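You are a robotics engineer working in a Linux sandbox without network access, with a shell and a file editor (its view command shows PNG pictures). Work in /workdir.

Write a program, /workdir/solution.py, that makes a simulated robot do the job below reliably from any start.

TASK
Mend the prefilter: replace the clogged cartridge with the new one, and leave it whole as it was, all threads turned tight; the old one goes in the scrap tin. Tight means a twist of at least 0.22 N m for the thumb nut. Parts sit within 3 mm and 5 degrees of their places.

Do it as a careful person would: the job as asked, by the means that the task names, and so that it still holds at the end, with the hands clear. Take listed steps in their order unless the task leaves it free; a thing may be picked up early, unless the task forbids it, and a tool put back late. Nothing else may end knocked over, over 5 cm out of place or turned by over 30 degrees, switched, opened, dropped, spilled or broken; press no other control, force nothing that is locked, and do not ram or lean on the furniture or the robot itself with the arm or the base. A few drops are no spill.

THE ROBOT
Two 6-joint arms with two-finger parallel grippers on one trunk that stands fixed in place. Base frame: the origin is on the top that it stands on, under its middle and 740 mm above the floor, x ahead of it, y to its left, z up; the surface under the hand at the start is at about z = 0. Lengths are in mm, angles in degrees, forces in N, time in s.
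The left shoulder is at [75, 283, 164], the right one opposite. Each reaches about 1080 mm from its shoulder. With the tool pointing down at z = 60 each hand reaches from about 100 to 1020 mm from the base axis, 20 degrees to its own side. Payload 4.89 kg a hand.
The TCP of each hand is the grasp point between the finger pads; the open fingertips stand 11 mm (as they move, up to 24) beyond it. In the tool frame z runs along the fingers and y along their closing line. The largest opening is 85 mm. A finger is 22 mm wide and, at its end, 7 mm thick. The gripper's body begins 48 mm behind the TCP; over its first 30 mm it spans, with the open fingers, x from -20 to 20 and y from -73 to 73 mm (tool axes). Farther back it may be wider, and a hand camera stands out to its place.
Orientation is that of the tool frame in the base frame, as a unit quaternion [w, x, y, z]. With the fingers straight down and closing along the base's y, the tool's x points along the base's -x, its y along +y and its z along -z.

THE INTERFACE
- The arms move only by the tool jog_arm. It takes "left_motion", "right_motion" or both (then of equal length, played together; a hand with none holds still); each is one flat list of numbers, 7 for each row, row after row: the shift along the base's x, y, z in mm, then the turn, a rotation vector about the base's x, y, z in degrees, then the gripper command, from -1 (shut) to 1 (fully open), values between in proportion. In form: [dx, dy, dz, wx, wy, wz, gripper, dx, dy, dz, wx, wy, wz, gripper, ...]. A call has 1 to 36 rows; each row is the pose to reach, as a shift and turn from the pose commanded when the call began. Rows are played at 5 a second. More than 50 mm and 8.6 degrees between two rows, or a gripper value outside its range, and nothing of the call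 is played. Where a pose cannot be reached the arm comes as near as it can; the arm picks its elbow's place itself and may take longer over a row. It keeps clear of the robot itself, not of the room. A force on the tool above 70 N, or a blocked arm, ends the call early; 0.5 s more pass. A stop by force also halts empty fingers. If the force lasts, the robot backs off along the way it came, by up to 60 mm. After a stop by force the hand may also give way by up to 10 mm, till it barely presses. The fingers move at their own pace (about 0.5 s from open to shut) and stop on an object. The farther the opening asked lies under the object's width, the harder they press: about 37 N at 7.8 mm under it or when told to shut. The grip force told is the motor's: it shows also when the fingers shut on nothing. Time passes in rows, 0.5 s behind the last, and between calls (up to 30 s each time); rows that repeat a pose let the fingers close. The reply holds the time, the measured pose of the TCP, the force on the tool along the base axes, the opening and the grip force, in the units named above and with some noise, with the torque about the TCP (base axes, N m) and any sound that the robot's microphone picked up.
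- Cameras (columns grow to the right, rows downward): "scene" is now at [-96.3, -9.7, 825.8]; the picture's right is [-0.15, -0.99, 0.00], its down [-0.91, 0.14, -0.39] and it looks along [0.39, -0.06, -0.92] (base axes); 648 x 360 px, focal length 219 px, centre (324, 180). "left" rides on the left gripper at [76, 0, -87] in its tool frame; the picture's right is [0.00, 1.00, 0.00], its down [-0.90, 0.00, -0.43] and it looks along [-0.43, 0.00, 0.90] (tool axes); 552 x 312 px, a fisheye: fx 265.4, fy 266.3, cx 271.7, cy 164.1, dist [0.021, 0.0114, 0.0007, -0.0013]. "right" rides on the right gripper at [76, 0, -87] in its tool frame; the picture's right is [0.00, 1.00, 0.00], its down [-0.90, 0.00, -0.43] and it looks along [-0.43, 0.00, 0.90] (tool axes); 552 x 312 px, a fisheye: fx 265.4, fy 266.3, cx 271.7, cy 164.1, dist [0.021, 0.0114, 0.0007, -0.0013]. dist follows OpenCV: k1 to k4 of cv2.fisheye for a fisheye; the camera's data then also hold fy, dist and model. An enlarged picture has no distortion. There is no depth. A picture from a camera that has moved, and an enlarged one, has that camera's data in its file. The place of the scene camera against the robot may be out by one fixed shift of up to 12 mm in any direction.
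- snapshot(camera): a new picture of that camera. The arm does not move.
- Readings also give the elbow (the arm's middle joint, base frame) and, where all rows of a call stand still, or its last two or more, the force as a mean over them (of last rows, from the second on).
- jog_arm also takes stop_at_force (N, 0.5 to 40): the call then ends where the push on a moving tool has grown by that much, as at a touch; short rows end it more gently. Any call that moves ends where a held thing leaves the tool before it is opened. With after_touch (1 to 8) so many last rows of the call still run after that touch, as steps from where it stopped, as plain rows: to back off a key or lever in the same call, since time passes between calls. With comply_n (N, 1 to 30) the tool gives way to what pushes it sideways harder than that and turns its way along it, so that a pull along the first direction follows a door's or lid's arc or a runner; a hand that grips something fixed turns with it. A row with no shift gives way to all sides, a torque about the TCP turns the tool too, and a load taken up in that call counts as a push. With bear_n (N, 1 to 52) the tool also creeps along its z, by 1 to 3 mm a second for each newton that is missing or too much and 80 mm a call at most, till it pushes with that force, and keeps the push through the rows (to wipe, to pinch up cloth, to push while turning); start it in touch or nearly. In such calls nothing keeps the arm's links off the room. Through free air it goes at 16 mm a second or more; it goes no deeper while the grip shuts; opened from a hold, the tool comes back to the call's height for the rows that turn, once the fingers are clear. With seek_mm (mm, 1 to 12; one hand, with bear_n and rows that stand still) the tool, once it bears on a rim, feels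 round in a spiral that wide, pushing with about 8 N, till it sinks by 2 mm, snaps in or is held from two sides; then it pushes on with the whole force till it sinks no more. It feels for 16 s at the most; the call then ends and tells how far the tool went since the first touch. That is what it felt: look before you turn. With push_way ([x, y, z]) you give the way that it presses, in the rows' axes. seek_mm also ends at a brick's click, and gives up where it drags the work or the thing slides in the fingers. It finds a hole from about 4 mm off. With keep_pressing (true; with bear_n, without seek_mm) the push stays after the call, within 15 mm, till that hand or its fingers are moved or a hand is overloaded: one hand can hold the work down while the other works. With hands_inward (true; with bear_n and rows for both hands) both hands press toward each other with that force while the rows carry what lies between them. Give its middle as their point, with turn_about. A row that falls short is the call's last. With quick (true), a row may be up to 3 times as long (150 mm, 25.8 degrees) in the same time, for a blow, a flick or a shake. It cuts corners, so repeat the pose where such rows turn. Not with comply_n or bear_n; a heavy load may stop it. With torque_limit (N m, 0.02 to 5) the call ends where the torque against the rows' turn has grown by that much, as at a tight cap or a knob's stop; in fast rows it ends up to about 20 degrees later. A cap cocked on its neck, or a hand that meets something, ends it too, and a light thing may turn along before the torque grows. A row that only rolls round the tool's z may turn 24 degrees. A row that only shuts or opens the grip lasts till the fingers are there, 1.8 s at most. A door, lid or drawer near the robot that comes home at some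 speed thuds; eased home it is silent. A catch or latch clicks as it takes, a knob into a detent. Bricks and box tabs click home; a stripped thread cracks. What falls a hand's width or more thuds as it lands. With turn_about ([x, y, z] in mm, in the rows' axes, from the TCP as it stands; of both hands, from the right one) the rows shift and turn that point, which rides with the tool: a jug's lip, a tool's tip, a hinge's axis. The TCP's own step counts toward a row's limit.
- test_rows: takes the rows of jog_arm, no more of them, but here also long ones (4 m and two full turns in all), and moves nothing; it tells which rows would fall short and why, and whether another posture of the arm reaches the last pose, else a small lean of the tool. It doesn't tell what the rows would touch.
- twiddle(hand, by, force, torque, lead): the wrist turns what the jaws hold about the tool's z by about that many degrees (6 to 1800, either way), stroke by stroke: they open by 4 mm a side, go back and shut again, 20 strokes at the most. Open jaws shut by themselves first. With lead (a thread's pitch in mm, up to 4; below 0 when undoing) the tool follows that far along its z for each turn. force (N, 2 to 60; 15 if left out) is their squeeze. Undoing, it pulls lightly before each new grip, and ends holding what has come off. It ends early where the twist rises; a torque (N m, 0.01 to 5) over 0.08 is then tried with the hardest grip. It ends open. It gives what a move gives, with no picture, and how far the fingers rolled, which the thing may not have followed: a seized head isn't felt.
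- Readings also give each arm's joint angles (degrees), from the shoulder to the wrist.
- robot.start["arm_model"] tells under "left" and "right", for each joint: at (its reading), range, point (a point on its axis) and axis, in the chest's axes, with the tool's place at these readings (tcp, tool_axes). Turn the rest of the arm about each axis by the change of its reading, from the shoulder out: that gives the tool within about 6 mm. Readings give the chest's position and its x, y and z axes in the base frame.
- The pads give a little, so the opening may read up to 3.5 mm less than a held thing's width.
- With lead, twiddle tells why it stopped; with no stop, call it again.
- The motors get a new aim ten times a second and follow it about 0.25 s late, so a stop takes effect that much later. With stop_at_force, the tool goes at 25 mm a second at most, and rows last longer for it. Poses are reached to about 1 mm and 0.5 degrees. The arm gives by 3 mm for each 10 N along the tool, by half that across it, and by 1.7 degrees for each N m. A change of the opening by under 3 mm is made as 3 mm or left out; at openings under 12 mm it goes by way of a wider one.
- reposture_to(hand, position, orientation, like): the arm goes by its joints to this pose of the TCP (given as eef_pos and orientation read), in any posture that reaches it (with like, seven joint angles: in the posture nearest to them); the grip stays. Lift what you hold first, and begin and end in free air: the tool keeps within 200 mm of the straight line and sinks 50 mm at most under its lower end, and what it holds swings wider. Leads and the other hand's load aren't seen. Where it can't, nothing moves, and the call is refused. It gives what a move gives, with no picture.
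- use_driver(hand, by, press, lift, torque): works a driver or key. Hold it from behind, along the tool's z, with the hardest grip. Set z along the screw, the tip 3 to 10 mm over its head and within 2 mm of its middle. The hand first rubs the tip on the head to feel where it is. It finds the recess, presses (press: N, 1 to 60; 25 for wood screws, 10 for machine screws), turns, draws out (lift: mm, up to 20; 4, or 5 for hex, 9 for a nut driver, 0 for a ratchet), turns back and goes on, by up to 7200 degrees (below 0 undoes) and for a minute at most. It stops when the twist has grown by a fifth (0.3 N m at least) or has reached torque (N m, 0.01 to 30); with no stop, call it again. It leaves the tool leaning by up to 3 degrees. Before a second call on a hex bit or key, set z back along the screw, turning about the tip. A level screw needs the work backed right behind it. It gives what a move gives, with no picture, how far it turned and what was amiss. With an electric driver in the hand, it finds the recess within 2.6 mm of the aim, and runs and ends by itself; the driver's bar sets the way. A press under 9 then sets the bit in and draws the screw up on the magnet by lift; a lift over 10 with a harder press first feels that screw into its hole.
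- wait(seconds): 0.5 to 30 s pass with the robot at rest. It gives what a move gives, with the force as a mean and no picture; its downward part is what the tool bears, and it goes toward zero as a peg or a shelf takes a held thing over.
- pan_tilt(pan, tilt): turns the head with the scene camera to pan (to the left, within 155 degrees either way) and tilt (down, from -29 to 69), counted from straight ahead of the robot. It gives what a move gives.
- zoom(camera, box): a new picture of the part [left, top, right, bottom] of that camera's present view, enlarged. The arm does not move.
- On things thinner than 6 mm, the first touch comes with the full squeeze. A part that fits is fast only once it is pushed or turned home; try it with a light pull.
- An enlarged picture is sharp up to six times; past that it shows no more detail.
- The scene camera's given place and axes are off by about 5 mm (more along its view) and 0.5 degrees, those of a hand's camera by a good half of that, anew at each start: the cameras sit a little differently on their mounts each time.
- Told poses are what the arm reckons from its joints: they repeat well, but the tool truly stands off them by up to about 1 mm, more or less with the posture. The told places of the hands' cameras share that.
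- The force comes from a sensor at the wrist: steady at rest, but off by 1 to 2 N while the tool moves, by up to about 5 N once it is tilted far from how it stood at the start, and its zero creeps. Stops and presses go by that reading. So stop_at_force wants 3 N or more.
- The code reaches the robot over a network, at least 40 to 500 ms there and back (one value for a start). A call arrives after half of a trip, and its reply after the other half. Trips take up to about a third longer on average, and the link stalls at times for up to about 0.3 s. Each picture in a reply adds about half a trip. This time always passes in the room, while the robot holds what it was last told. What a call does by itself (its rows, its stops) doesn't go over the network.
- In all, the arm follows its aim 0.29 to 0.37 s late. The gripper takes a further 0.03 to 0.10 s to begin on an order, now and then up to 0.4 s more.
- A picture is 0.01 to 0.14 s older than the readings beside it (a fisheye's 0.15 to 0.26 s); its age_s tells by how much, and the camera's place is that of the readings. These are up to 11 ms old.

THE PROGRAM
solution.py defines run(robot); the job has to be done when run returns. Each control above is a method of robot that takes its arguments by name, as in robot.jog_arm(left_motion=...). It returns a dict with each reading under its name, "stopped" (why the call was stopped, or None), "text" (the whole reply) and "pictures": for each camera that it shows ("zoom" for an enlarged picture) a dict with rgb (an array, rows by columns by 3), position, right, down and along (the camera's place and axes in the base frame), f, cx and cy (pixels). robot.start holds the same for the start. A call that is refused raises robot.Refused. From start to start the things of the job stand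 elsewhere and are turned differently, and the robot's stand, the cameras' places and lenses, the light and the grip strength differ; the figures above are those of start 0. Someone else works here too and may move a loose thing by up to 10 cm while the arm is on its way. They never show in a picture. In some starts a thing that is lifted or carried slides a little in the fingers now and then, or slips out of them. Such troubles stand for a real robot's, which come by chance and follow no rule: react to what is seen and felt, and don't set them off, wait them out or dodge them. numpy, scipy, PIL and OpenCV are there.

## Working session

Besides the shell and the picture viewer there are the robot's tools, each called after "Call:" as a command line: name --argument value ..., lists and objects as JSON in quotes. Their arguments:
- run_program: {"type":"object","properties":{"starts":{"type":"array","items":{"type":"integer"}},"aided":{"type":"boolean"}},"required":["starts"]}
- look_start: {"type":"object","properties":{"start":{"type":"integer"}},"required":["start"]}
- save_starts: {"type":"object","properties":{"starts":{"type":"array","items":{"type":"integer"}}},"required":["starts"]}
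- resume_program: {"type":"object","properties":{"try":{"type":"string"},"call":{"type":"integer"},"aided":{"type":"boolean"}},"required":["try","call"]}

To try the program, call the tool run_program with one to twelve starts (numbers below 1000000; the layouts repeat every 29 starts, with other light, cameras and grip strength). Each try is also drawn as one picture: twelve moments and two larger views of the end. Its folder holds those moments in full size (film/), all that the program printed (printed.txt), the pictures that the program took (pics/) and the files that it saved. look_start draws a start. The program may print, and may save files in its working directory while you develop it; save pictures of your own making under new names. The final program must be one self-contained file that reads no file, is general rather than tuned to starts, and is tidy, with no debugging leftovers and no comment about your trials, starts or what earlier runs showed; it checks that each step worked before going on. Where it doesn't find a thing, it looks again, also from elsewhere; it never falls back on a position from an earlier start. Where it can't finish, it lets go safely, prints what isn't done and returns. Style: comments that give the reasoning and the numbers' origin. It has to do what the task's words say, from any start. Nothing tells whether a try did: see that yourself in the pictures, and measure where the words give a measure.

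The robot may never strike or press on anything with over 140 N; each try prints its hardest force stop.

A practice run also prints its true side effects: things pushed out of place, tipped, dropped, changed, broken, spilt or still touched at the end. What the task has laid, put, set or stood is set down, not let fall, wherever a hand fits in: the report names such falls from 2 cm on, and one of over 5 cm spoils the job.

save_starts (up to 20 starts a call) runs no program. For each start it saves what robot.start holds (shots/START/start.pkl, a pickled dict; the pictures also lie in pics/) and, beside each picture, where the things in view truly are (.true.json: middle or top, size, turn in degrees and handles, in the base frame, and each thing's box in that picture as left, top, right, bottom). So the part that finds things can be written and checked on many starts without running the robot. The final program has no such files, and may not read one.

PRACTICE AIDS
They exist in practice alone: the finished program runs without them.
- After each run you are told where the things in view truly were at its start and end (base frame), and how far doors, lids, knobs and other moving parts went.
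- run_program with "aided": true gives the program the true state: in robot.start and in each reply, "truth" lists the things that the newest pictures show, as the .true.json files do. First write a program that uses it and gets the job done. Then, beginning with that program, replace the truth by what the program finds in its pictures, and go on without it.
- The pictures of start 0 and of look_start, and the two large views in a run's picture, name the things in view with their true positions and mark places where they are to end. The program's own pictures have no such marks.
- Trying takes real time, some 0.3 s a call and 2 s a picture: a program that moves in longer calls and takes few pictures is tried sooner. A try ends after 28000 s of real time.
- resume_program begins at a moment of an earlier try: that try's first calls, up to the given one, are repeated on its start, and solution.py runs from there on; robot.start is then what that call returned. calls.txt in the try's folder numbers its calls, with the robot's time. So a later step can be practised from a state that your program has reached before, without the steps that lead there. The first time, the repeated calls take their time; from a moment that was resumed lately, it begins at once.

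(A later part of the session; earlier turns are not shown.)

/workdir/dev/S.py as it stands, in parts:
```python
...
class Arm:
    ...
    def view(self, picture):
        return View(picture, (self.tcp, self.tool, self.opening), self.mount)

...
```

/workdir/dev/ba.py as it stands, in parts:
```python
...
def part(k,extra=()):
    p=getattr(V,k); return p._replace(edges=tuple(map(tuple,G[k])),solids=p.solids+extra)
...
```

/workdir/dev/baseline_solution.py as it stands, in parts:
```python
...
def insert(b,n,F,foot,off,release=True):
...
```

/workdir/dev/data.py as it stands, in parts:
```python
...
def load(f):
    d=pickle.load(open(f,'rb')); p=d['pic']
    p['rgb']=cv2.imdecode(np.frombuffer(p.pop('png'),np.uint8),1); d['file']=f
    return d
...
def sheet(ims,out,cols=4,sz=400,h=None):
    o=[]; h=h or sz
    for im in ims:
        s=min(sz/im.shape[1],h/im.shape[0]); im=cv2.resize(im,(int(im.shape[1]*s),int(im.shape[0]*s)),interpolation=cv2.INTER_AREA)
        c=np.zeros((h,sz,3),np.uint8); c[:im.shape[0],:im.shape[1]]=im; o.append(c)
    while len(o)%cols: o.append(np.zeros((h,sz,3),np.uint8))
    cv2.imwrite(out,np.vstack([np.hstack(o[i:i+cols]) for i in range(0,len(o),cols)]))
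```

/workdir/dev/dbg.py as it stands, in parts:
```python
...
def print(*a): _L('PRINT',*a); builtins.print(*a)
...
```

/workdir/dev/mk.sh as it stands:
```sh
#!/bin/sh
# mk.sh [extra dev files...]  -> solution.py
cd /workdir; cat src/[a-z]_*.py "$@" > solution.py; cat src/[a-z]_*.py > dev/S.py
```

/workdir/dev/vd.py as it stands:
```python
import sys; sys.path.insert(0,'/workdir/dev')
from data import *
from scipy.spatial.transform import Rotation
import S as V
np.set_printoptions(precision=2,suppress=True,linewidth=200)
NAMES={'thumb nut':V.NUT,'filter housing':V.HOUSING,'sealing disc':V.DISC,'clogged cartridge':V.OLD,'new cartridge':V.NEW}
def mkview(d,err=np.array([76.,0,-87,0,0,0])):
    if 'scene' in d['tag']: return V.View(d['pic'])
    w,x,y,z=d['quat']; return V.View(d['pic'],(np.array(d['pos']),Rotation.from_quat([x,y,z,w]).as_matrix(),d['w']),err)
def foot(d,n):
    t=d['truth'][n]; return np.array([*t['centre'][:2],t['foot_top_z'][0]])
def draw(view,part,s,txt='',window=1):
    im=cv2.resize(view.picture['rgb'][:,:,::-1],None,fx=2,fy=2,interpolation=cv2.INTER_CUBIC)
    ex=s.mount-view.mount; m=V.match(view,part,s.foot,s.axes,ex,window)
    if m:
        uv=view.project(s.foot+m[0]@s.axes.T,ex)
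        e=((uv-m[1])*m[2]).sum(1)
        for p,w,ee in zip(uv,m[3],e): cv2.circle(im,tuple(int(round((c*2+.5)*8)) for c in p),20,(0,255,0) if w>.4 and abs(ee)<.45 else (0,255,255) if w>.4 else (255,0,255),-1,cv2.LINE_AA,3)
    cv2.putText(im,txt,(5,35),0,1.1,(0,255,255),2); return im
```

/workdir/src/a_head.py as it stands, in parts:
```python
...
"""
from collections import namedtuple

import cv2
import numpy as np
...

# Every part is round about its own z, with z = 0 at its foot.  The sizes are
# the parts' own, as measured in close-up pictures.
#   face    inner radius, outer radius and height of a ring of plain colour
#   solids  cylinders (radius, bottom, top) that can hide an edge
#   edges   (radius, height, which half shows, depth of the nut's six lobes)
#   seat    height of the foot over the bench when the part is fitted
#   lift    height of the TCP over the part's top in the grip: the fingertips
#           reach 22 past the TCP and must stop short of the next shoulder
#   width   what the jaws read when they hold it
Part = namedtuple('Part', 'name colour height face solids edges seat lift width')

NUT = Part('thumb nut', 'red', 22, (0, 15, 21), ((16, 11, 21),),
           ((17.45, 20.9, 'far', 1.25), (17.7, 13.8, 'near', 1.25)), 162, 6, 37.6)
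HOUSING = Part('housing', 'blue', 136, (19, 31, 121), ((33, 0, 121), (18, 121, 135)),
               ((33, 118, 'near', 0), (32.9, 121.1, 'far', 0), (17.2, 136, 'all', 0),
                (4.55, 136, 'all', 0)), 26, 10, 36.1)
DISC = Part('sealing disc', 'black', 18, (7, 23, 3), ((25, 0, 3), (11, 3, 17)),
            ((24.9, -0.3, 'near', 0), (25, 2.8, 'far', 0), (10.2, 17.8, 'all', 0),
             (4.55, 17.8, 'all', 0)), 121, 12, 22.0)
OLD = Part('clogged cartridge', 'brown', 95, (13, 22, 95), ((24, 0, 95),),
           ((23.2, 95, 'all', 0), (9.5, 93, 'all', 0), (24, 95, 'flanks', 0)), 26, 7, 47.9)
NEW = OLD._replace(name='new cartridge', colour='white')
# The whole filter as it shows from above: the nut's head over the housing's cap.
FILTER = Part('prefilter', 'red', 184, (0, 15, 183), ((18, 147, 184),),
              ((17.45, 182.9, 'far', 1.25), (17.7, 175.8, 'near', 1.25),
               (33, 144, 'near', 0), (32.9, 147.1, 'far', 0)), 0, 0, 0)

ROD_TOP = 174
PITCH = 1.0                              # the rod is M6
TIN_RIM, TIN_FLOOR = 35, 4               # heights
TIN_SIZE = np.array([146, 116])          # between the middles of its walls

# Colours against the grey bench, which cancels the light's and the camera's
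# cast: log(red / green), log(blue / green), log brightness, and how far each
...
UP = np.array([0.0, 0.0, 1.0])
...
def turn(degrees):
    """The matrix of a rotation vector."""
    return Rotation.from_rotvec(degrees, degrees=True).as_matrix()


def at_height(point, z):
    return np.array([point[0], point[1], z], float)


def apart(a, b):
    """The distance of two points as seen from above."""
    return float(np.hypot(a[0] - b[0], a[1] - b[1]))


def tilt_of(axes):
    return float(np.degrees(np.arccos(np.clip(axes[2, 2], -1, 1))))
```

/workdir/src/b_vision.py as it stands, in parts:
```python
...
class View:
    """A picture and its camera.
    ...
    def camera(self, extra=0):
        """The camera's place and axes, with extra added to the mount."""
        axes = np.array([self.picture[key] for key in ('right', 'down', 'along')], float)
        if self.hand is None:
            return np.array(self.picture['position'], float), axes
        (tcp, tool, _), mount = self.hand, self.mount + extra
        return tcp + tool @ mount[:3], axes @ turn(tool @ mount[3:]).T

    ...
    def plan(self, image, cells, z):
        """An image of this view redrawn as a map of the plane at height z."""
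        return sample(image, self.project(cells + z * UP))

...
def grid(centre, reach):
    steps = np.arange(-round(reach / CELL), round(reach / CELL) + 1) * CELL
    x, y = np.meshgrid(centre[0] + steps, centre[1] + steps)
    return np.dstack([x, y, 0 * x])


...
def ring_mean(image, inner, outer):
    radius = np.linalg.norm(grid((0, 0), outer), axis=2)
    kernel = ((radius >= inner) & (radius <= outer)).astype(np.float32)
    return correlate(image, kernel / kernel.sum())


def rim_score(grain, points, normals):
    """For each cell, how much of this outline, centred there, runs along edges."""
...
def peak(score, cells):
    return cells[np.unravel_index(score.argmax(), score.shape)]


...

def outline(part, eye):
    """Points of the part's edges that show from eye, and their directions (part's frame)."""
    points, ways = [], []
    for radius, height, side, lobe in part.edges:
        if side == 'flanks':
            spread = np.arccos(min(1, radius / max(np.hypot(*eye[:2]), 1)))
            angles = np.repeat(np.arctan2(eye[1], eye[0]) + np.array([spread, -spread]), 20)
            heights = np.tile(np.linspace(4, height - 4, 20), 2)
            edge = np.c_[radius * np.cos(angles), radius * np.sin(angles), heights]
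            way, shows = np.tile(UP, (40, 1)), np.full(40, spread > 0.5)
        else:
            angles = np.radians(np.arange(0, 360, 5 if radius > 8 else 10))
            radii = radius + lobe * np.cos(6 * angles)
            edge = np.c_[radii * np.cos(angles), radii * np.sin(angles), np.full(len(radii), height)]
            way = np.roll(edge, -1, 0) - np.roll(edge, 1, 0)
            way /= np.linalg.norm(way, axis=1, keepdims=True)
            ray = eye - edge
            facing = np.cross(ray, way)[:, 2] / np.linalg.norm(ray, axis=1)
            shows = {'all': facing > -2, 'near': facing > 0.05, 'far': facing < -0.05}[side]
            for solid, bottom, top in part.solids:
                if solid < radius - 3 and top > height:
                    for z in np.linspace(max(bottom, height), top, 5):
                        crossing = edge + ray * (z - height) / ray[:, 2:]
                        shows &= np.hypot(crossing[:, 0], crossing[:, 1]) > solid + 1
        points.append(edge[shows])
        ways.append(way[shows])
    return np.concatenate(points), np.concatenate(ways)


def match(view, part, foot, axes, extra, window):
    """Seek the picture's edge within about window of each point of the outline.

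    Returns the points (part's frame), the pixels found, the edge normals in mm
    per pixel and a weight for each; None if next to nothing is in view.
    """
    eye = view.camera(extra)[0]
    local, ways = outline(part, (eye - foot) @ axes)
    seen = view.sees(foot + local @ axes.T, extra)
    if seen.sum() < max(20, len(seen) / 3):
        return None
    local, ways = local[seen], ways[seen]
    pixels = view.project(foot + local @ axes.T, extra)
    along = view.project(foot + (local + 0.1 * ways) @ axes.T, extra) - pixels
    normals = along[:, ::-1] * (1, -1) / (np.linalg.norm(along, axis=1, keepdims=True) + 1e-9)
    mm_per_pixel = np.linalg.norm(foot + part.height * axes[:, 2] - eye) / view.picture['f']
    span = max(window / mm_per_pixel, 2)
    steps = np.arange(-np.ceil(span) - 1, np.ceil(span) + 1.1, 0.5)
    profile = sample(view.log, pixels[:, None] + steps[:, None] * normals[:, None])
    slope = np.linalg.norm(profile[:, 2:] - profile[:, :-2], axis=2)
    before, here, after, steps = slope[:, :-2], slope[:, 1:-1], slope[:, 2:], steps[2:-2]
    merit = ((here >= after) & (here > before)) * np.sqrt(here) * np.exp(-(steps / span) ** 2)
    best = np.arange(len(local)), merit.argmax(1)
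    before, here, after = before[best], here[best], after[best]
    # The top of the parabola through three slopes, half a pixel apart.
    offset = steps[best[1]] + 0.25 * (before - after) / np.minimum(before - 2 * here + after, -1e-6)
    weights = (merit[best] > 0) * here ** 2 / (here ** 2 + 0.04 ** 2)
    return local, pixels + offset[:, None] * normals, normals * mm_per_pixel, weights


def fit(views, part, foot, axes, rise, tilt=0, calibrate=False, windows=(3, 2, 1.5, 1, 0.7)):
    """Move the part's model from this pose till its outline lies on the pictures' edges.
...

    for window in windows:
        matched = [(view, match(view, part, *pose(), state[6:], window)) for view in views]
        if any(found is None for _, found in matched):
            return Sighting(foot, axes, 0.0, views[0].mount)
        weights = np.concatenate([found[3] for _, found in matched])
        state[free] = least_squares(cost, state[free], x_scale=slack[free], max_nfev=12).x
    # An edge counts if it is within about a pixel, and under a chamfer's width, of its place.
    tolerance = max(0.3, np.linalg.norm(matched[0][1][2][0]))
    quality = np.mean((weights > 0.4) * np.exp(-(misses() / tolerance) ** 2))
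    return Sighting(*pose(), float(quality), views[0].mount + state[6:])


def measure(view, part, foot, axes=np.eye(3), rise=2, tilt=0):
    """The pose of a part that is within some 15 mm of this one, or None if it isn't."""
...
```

```bash
cd /workdir; cat runs/025_start3/log.txt
```

```text
[3 #4]  260 .. .. .. .. .. .a 0a 00 00 00 00 00 00 0. 0. 0. 0. 0. 0. 0. .. .. .. 
[3 #4]  220 .. .. .. .. .. .. .. 0c 00 00 00 0. 0. 0. 0. 0. 0. 0. a. a. .. .. .. 
[3 #4]  180 .. .. .. .. .. .. .. 0. 00 00 0. 0. 0. 0. 0. 0. 0. d. d. .. .. .. .. 
[3 #4]  140 .. .. .. .. .. .. .. .. 0. 0. 0. 0. 0. 0. 0. 0. 0. .. .. .. .. .. .. 
[3 #4]  100 .. .. .. .. .. .. .. .. 0. 0. 0. 0. f. 0. 0. 0. .. .. .. .. .. .. .. 
[3 #4]   60 .. .. .. .. .. .. .. .. 0. 0. 0. a. .. b. 0. 0. .. .. .. .. .. .. .. 
[3 #4]   20 .. .. .. .. .. .. .. .. 0. 0. d. .. .. .. .. .. .. .. .. .. .. .. .. 
[3 #4]  -20 .. .. .. .. .. .. .. .. 0. 0. b. .. .. .. .. .. .. .. .. .. .. .. .. 
[3 #4]      12 11 10  9  8  7  6  5  4  3  2  1  0 -1 -2 -3 -4 -5 -6 -7 -8 -9 -10
[3 #4] (104, 212, 30) 0 left hand would fall short: row 8 (row 8: the arm would meet the robot's body; short by 34.0 mm and 0.0 degrees; no clear posture reaches the last pose from here; it does with the tool turned by [11.0, 11.0, 0.0] degrees about the base axes)
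[3 #4] (104, 212, 30) 120 left hand would fall short: row 8 (row 8: the arm would meet the robot's body; short by 34.0 mm and 0.0 degrees; no clear posture reaches the last pose from here; it does with the tool turned by [8.0, -13.0, 0.0] degrees about the base axes)
[3 #4] (104, 212, 30) -120 left hand would fall short: row 8 (row 8: the arm would meet the robot's body; short by 99.0 mm and 0.0 degrees; no clear posture reaches the last pose from here; it does with the tool turned by [7.0, 13.0, 0.0] degrees about the base axes)
[3 #4] (104, 212, 30) 170 left hand would fall short: row 7, 8 (row 7: joint 6 at its end (1 is at the shoulder); short by 49.0 mm and 18.0 degrees; no clear posture reaches the last pose from here; it does with the tool turned by [15.0, -3.0, 0.0] degrees about the base axes)
[3 #4] (100, 0, 30) 170 left hand would fall short: row 7, 8, 9, 10 (row 7: joint 6 at its end (1 is at the shoulder); short by 8.0 mm and 2.0 degrees; another posture of the arm reaches the last pose)
[3 #4] (140, 360, 30) 170 left hand would fall short: row 5, 6, 7 (row 5: the arm would meet the robot's body; short by 15.0 mm and 7.0 degrees; no clear posture reaches the last pose from here)
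```

```bash
cd /workdir
mkdir -p old && cp -r src old/src_v1 && python - <<'E'
p='src/a_head.py'; s=open(p).read()
a=s.index("# Every part is round about"); b=s.index("ROD_TOP = 174")
s=s[:a]+'''# Every part is round about its own z, with z = 0 at its foot.  The sizes are
# the parts' own, as measured in close-up pictures.
#   face    inner radius, outer radius and height of a ring of plain colour
#   solids  the cylinders it is made of, the widest first: radius, bottom, top
#           and the depth of the nut's six lobes
#   bore    radius of the hole in its foot
#   edges   what shows sharply from above: radius, height, which half, lobes
#   seat    height of the foot over the bench when the part is fitted
#   lift    height of the TCP over the part's top in the grip: the fingertips
#           reach 22 past the TCP and must stop short of the next shoulder
#   width   what the jaws read when they hold it
#   rests   how else it can lie: tilt, and height of the foot over the bench
Part = namedtuple('Part', 'name colour height face solids bore edges seat lift width rests')

NUT = Part('thumb nut', 'red', 22, (0, 15, 21), ((17.6, 12, 21, 1.25), (9, 0.5, 12, 0)), 4.3,
           ((17.45, 20.9, 'far', 1.25), (17.7, 13.8, 'near', 1.25)),
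           162, 6, 37.6, ((51, 6.5), (90, 19), (180, 22)))
HOUSING = Part('housing', 'blue', 136, (19, 31, 121), ((33, 0, 121, 0), (18, 121, 135.5, 0)), 0,
               ((33, 118, 'near', 0), (32.9, 121.1, 'far', 0), (17.2, 136, 'all', 0),
                (4.55, 136, 'all', 0)), 26, 10, 36.1, ((90, 33),))
DISC = Part('sealing disc', 'black', 18, (7, 23, 3), ((25, 0, 3, 0), (11, 3, 17.5, 0)), 5.6,
            ((24.9, -0.3, 'near', 0), (25, 2.8, 'far', 0), (10.2, 17.8, 'all', 0),
             (4.55, 17.8, 'all', 0)), 121, 12, 22.0, ((136, 20), (180, 18)))
OLD = Part('clogged cartridge', 'brown', 95, (13, 22, 95), ((23.7, 0, 95, 0),), 0,
           ((23.2, 95, 'all', 0), (9.5, 93, 'all', 0), (24, 95, 'flanks', 0)),
           26, 7, 47.9, ((90, 24),))
NEW = OLD._replace(name='new cartridge', colour='white')
# The whole filter as it shows from above: the nut's head over the housing's cap.
FILTER = Part('prefilter', 'red', 184, (0, 15, 183), ((17.6, 147, 183, 1.25),), 0,
              ((17.45, 182.9, 'far', 1.25), (17.7, 175.8, 'near', 1.25),
               (33, 144, 'near', 0), (32.9, 147.1, 'far', 0)), 0, 0, 0, ())

'''+s[b:]
open(p,'w').write(s)

p='src/b_vision.py'; s=open(p).read()
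a=s.index("def outline(part, eye):"); b=s.index("def match(")
s=s[:a]+'''def rim(eye, radius, height, side='all', lobe=0):
    """Points of a round edge, or of its near or far half, each with its direction."""
    angles = np.radians(np.arange(0, 360, 5 if radius > 8 else 10))
    radii = radius + lobe * np.cos(6 * angles)
    edge = np.c_[radii * np.cos(angles), radii * np.sin(angles), np.full(len(radii), height)]
    way = np.roll(edge, -1, 0) - np.roll(edge, 1, 0)
    way /= np.linalg.norm(way, axis=1, keepdims=True)
    facing = np.cross(eye - edge, way)[:, 2] / np.linalg.norm(eye - edge, axis=1)
    return np.c_[edge, way][{'all': facing > -2, 'near': facing > 0.05, 'far': facing < -0.05}[side]]


def flanks(eye, radius, bottom, top, step):
    """The same for the two lines along which a cylinder's wall turns away from eye."""
    spread = np.arccos(min(1, radius / max(np.hypot(*eye[:2]), 1)))
    angles = np.arctan2(eye[1], eye[0]) + np.array([spread, -spread] if spread > 0.5 else [])
    return np.reshape([[radius * np.cos(angle), radius * np.sin(angle), z, *UP]
                       for angle in angles for z in np.arange(bottom + step, top - 2, step)], (-1, 6))


def outline(part, eye):
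    """Points of the part's edges that show from eye, and their directions (part's frame)."""
    if eye[2] - part.height > 0.7 * np.hypot(*eye[:2]):
        pieces = [flanks(eye, edge[0], 0, edge[1], 4.5) if edge[2] == 'flanks' else rim(eye, *edge)
                  for edge in part.edges]
    else:
        pieces = [rim(eye, part.bore, 0)] if part.bore and eye[2] < 0 else []
        for radius, bottom, top, lobe in part.solids:
            pieces += [rim(eye, radius, bottom, lobe=lobe), rim(eye, radius, top, lobe=lobe)]
            pieces += [] if lobe else [flanks(eye, radius, bottom, top, 2)]
    points, ways = np.hsplit(np.concatenate(pieces), 2)
    rays = (eye - points) / np.linalg.norm(eye - points, axis=1, keepdims=True)
    x, y, z = (points + np.geomspace(3, 100, 24)[:, None, None] * rays).T
    hidden = np.any([(np.hypot(x, y) < radius - lobe - 0.3) & (z > bottom) & (z < top - 0.3)
                     for radius, bottom, top, lobe in part.solids], axis=(0, 2))
    return points[~hidden], ways[~hidden]


'''+s[b:]
s=s.replace('''    tolerance = max(0.3, np.linalg.norm(matched[0][1][2][0]))''','''    tolerance = max(0.43 * windows[-1], np.linalg.norm(matched[0][1][2][0]))''')
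s+='''

def fallen_guesses(view, part, centre, reach):
    """The likeliest poses round centre of the part lying on its side or its head.

    Its outline changes with the line of sight, so the bench is searched tile by
    tile, each with the outline as it would show in the tile's middle.
    """
    count = int(np.ceil(reach / 60))
    half = reach / count
    steps = (2 * np.arange(count) + 1) * half - reach
    likeness, eye, found = view.likeness(part.colour), view.camera()[0], []
    # The housing's wall is clear: only its cap shows the colour.
    core = (125 if part is HOUSING else part.height / 2) * UP
    for (tilt, rise), x, y in product(part.rests, steps, steps):
        lean = turn([0, tilt, 0])
        middle = centre + (x, y, rise + (lean @ core)[2])
        cells = grid(middle, half + 130 * (part is HOUSING) + 60)
        colour = ring_mean(view.plan(likeness, cells, middle[2]), 0, 10).clip(0)
        colour[np.abs(cells - at_height(middle, 0)).max(2) > half + 3] = 0
        if colour.max() < 0.2:
            continue
        grain = view.grain(cells, middle[2])
        for heading in range(0, 1 if tilt == 180 else 360, 10):
            axes = turn(heading * UP) @ lean
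            points, ways = outline(part, (eye - middle) @ axes + core)
            # Where the rays through the outline, and through points just along it, meet the map.
            rays = middle - eye + (np.array([points, points + ways]) - core) @ axes.T
            here, along = (eye - middle + rays * (middle[2] - eye[2]) / rays[..., 2:])[..., :2]
            normals = np.arctan2(*(along - here).T[::-1]) + np.pi / 2
            score = rim_score(grain, here, normals) * np.sqrt(colour)
            found.append((score.max(), at_height(peak(score, cells), middle[2]) - axes @ core, axes))
    found.sort(key=lambda guess: -guess[0])
    distinct = []
    for score, foot, axes in found:
        if score > 0.15 and not any(apart(foot, other) < 25 and axes[:, 2] @ others[:, 2] > 0.85
                                    for _, other, others in distinct):
            distinct.append((score, foot, axes))
    return distinct[:6]


def measure_fallen(view, part, foot, axes):
    """The pose of a fallen part that is within some 5 mm and 15 degrees of this one."""
    spins = (0, 20, 40) if part is NUT else (0,)
    return max((fit([view], part, foot, axes @ turn(spin * UP), 3, 8, windows=(5, 3, 2, 2))
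                for spin in spins), key=lambda s: s.quality)
'''
open(p,'w').write(s)
p='src/a_head.py'; s=open(p).read()
s=s.replace("from collections import namedtuple\n","from collections import namedtuple\nfrom itertools import product\n")
open(p,'w').write(s)
E
dev/mk.sh dev/dbg.py; cat > /tmp/t9.py <<'E'
import sys,time; sys.path.insert(0,'/workdir/dev')
from vd import *
N={'thumbnut':'thumb nut','sealingdisc':'sealing disc','housing':'filter housing','newcartridge':'new cartridge','cloggedcartridge':'clogged cartridge'}
def vw(d): return V.View(d['pic'],d['hand'],d['mount'])
def cen(part,f,a): return f+a[:,2]*part.height/2
ims=[]
for f in sorted(glob.glob('/workdir/runs/023_*/d_*wide_*.pkl')):
    d=load(f); nm=d['tag'][5:]; part=NAMES[N[nm]]; t=d['truth'][N[nm]]; c=np.array(t['centre'])
    if c[2]>100: continue
    far=load(glob.glob(f.rsplit('/',1)[0]+'/d_*far_'+nm+'.pkl')[0]); nf=glob.glob(f.rsplit('/',1)[0]+'/d_*near_'+nm+'.pkl')
    t0=time.time(); G=V.fallen_guesses(vw(d),part,V.at_height(c+[20,-30,0],0),110); t1=time.time()
    st=V.measure(vw(far),part,V.at_height(c,0),rise=4)
    s=f"{f.split('/')[3][9:]:>3} {nm[:7]:7} t{t['tilt']:3d} {t1-t0:.1f}s "+('ST q%.2f z%.0f '%(st.quality,st.foot[2]) if st else '')
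    best=None
    for sc,ft,ax in G[:4]:
        m=V.measure_fallen(vw(far),part,ft,ax)
        s+='| %.2f t%.0f d%.0f>q%.2f t%.0f d%.0f z%.0f'%(sc,V.tilt_of(ax),V.apart(cen(part,ft,ax),c),m.quality,V.tilt_of(m.axes),V.apart(cen(part,m.foot,m.axes),c),cen(part,m.foot,m.axes)[2]-c[2])
        if best is None or m.quality>best.quality: best=m
    print(s)
    if best is not None and t['tilt']>5: ims.append(draw(vw(far),part,best,'%.2f'%best.quality,2))
sheet(ims[:35],'/tmp/a.png',7,260)
E
python /tmp/t9.py
```

```text
  0 thumbnu t 51 0.7s | 0.63 t51 d7>q0.63 t57 d8 z1| 0.50 t51 d4>q0.58 t47 d1 z-1| 0.50 t51 d7>q0.61 t54 d7 z1| 0.49 t51 d2>q0.88 t51 d1 z-4
  0 housing t 90 1.7s | 0.40 t90 d1>q0.81 t89 d2 z-2| 0.28 t90 d164>q0.52 t90 d164 z-2| 0.26 t90 d152>q0.44 t94 d150 z4| 0.24 t90 d133>q0.23 t94 d131 z4
  0 sealing t  0 0.7s ST q0.93 z-2 | 0.83 t180 d1>q0.78 t174 d0 z-13| 0.73 t136 d4>q0.75 t154 d3 z-13| 0.72 t136 d4>q0.70 t149 d4 z-11| 0.71 t136 d6>q0.71 t150 d4 z-12
  0 clogged t 90 0.8s | 0.57 t90 d1>q0.87 t89 d1 z-1| 0.56 t90 d1>q0.86 t89 d1 z-1| 0.22 t90 d18>q0.25 t100 d17 z11| 0.22 t90 d3>q0.26 t89 d4 z-2
  0 newcart t 90 0.8s | 0.80 t90 d1>q0.88 t89 d1 z0| 0.80 t90 d1>q0.87 t90 d1 z-0| 0.42 t90 d157>q0.00 t90 d157 z0| 0.41 t90 d157>q0.00 t90 d157 z0
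  1 thumbnu t 51 0.7s | 0.62 t51 d8>q0.86 t47 d8 z0| 0.57 t51 d3>q0.92 t49 d1 z-2| 0.53 t51 d4>q0.66 t44 d6 z-2| 0.48 t51 d4>q0.93 t49 d1 z-1
  1 housing t 90 1.1s | 0.37 t90 d2>q0.62 t84 d3 z-10| 0.16 t90 d107>q0.24 t92 d107 z-1| 0.15 t90 d19>q0.34 t90 d19 z-1
  1 sealing t  0 0.6s ST q0.95 z-2 | 0.81 t180 d2>q0.77 t174 d1 z-13| 0.72 t136 d3>q0.75 t153 d3 z-13| 0.71 t136 d4>q0.71 t147 d3 z-11| 0.67 t136 d7>q0.71 t149 d3 z-12
  1 clogged t 90 0.6s | 0.57 t90 d2>q0.88 t90 d1 z-1| 0.56 t90 d4>q0.90 t89 d1 z-1| 0.33 t90 d8>q0.28 t90 d7 z-4| 0.23 t90 d11>q0.21 t102 d10 z9
  1 newcart t 90 0.8s | 0.73 t90 d2>q0.93 t90 d0 z-1| 0.73 t90 d2>q0.93 t90 d0 z-1| 0.47 t90 d159>q0.00 t90 d159 z0| 0.47 t90 d159>q0.00 t90 d159 z0
 10 thumbnu t 61 0.6s | 0.45 t51 d9>q0.28 t60 d10 z-4| 0.35 t51 d9>q0.29 t60 d11 z-0| 0.35 t51 d9>q0.44 t56 d12 z-0| 0.29 t180 d7>q0.30 t174 d7 z-8
 10 housing t 90 1.8s | 0.56 t90 d2>q0.83 t91 d0 z0| 0.29 t90 d173>q0.00 t90 d173 z0| 0.28 t90 d133>q0.13 t90 d134 z2| 0.26 t90 d129>q0.52 t79 d135 z-7
 10 sealing t180 0.7s | 0.80 t180 d1>q0.92 t176 d1 z-2| 0.70 t136 d6>q0.88 t151 d5 z-2| 0.67 t136 d7>q0.88 t151 d5 z-2| 0.61 t136 d7>q0.91 t175 d1 z-1
 10 clogged t 90 0.6s | 0.59 t90 d2>q0.77 t92 d1 z-1| 0.59 t90 d2>q0.78 t88 d1 z-1| 0.28 t90 d10>q0.19 t91 d10 z3| 0.27 t90 d30>q0.36 t93 d29 z3
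 10 newcart t 90 0.8s | 0.78 t90 d1>q0.82 t93 d2 z-3| 0.78 t90 d1>q0.82 t87 d2 z-3| 0.26 t90 d41>q0.28 t94 d40 z7| 0.26 t90 d41>q0.25 t88 d41 z6
 19 thumbnu t180 0.5s ST q0.84 z-18 | 0.58 t51 d10>q0.50 t62 d8 z-0| 0.57 t51 d5>q0.41 t63 d7 z6| 0.50 t51 d4>q0.42 t52 d5 z5| 0.46 t51 d4>q0.75 t43 d3 z-3
 19 housing t 90 1.2s | 0.40 t90 d1>q0.74 t90 d1 z-1| 0.26 t90 d168>q0.00 t90 d168 z0| 0.26 t90 d188>q0.00 t90 d188 z0| 0.25 t90 d158>q0.42 t95 d156 z6
 19 sealing t  0 0.7s ST q0.96 z-2 | 0.83 t180 d2>q0.78 t174 d1 z-13| 0.77 t136 d3>q0.74 t155 d3 z-13| 0.72 t136 d6>q0.68 t150 d3 z-11| 0.68 t136 d8>q0.71 t154 d3 z-12
 19 clogged t 90 0.5s | 0.68 t90 d2>q0.89 t90 d1 z-1| 0.67 t90 d3>q0.90 t90 d1 z-1| 0.27 t90 d10>q0.18 t94 d9 z1| 0.25 t90 d43>q0.35 t89 d42 z-1
 19 newcart t 90 0.8s | 0.70 t90 d1>q0.92 t90 d1 z-1| 0.70 t90 d1>q0.92 t90 d1 z-1| 0.22 t90 d99>q0.29 t89 d96 z-3| 0.22 t90 d99>q0.34 t97 d97 z6
  2 housing t 90 1.9s | 0.50 t90 d2>q0.82 t90 d0 z-1| 0.44 t90 d149>q0.55 t82 d152 z-10| 0.33 t90 d138>q0.28 t90 d138 z-0| 0.30 t90 d162>q0.00 t90 d162 z0
  2 sealing t  0 0.7s ST q0.96 z-1 | 0.74 t180 d2>q0.76 t173 d1 z-12| 0.63 t136 d3>q0.71 t155 d3 z-13| 0.61 t136 d6>q0.71 t151 d4 z-11| 0.57 t136 d7>q0.72 t169 d1 z-11
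  2 clogged t 90 0.6s | 0.58 t90 d4>q0.84 t91 d1 z-1| 0.58 t90 d2>q0.83 t89 d1 z-1| 0.37 t90 d9>q0.21 t88 d6 z-7| 0.18 t90 d40>q0.23 t94 d40 z1
  2 newcart t 90 0.7s | 0.71 t90 d4>q0.90 t91 d2 z-2| 0.71 t90 d4>q0.89 t89 d2 z-2| 0.45 t90 d112>q0.89 t92 d112 z3| 0.44 t90 d112>q0.88 t87 d113 z1
 20 thumbnu t  0 0.6s ST q0.88 z-7 | 0.77 t51 d4>q0.95 t34 d3 z-2| 0.76 t51 d4>q0.94 t23 d2 z-3| 0.72 t51 d5>q0.89 t37 d4 z-1| 0.48 t51 d5>q0.95 t23 d2 z-3
 20 housing t 90 1.8s | 0.29 t90 d6>q0.47 t86 d2 z-8| 0.26 t90 d128>q0.26 t92 d127 z3| 0.25 t90 d160>q0.49 t94 d157 z5| 0.22 t90 d142>q0.29 t91 d143 z-1
 20 sealing t  0 0.8s ST q0.94 z-1 | 0.83 t180 d1>q0.79 t174 d1 z-12| 0.74 t136 d4>q0.69 t153 d4 z-12| 0.70 t136 d4>q0.69 t149 d4 z-11| 0.69 t136 d8>q0.70 t151 d4 z-12
 20 clogged t  0 0.7s ST q0.83 z-1 | 0.36 t90 d7>q0.26 t93 d6 z-28| 0.36 t90 d7>q0.27 t86 d5 z-29| 0.29 t90 d30>q0.24 t90 d31 z-23| 0.29 t90 d30>q0.17 t89 d31 z-23
 20 newcart t 90 0.8s | 0.69 t90 d1>q0.89 t89 d0 z-1| 0.68 t90 d1>q0.88 t91 d0 z-1| 0.40 t90 d136>q0.00 t90 d136 z0| 0.39 t90 d136>q0.00 t90 d136 z0
  3 thumbnu t 51 0.6s | 0.62 t51 d8>q0.64 t57 d6 z1| 0.58 t51 d4>q0.64 t60 d6 z2| 0.50 t51 d4>q0.83 t51 d2 z-2| 0.50 t51 d1>q0.58 t43 d3 z1
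  3 housing t 90 1.9s | 0.45 t90 d0>q0.89 t91 d2 z-0| 0.28 t90 d203>q0.00 t90 d203 z0| 0.24 t90 d199>q0.00 t90 d199 z0| 0.23 t90 d214>q0.00 t90 d214 z0
  3 clogged t 90 0.6s | 0.61 t90 d2>q0.87 t90 d1 z-3| 0.60 t90 d3>q0.87 t90 d1 z-3| 0.38 t90 d9>q0.26 t89 d7 z-6| 0.21 t90 d7>q0.29 t82 d9 z-7
  3 newcart t 90 0.8s | 0.80 t90 d4>q0.90 t90 d2 z-2| 0.79 t90 d4>q0.90 t90 d2 z-2| 0.30 t90 d36>q0.41 t98 d37 z3| 0.30 t90 d78>q0.36 t95 d76 z8
  4 housing t 90 1.2s | 0.30 t90 d2>q0.64 t83 d4 z-11| 0.24 t90 d147>q0.45 t88 d149 z-6| 0.22 t90 d133>q0.48 t95 d131 z9| 0.21 t90 d149>q0.43 t97 d147 z8
  4 sealing t  0 0.8s ST q0.96 z-1 | 0.83 t180 d2>q0.79 t173 d1 z-12| 0.72 t136 d7>q0.71 t152 d3 z-13| 0.71 t136 d5>q0.71 t152 d3 z-12| 0.68 t136 d6>q0.73 t171 d2 z-10
  4 clogged t 90 0.6s | 0.56 t90 d3>q0.82 t89 d2 z-1| 0.56 t90 d3>q0.81 t91 d2 z-0| 0.21 t90 d13>q0.24 t91 d13 z-1| 0.18 t90 d31>q0.37 t91 d29 z1
  4 newcart t  0 0.8s ST q0.82 z-0 | 0.28 t90 d141>q0.00 t90 d141 z-24| 0.27 t90 d141>q0.00 t90 d141 z-24| 0.27 t90 d29>q0.30 t94 d30 z-19| 0.25 t90 d38>q0.13 t96 d36 z-18
  5 housing t 90 1.7s | 0.32 t90 d2>q0.71 t90 d1 z-1| 0.27 t90 d159>q0.52 t90 d161 z-2| 0.25 t90 d167>q0.53 t91 d169 z-2| 0.24 t90 d160>q0.36 t93 d160 z2
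  5 sealing t136 0.7s | 0.60 t136 d3>q0.86 t134 d1 z-3| 0.57 t136 d10>q0.65 t144 d8 z-3| 0.51 t180 d4>q0.71 t153 d6 z-7| 0.48 t136 d9>q0.65 t144 d8 z-4
  5 clogged t 90 0.5s | 0.54 t90 d2>q0.85 t89 d1 z-0| 0.53 t90 d2>q0.84 t91 d1 z-0| 0.26 t90 d1>q0.24 t95 d2 z8| 0.22 t90 d45>q0.35 t94 d45 z4
  5 newcart t 90 0.8s | 0.73 t90 d1>q0.91 t89 d1 z-1| 0.71 t90 d1>q0.92 t91 d1 z-1| 0.33 t90 d36>q0.36 t93 d36 z3| 0.32 t90 d36>q0.37 t87 d37 z0
  8 thumbnu t 51 0.6s ST q0.53 z-5 | 0.64 t51 d1>q0.89 t49 d1 z-2| 0.54 t51 d6>q0.91 t49 d2 z-3| 0.48 t51 d5>q0.60 t34 d2 z-6| 0.47 t51 d10>q0.64 t32 d6 z-3
  8 housing t 90 1.8s | 0.33 t90 d1>q0.55 t84 d3 z-8| 0.26 t90 d174>q0.52 t94 d174 z3| 0.25 t90 d153>q0.00 t90 d153 z0| 0.24 t90 d197>q0.00 t90 d197 z0
  8 sealing t180 0.8s | 0.81 t180 d2>q0.93 t176 d1 z-3| 0.70 t136 d6>q0.88 t151 d5 z-3| 0.67 t136 d6>q0.88 t159 d4 z-5| 0.64 t136 d9>q0.88 t151 d5 z-3
  8 clogged t 90 0.6s | 0.58 t90 d2>q0.82 t91 d1 z-2| 0.58 t90 d2>q0.80 t89 d1 z-2| 0.19 t90 d6>q0.16 t91 d5 z0| 0.16 t90 d11>q0.19 t94 d10 z-1
  8 newcart t 90 0.8s | 0.82 t90 d2>q0.91 t89 d1 z-0| 0.82 t90 d2>q0.91 t91 d1 z-0| 0.42 t90 d130>q0.42 t95 d127 z5| 0.41 t90 d130>q0.40 t85 d131 z-4
```

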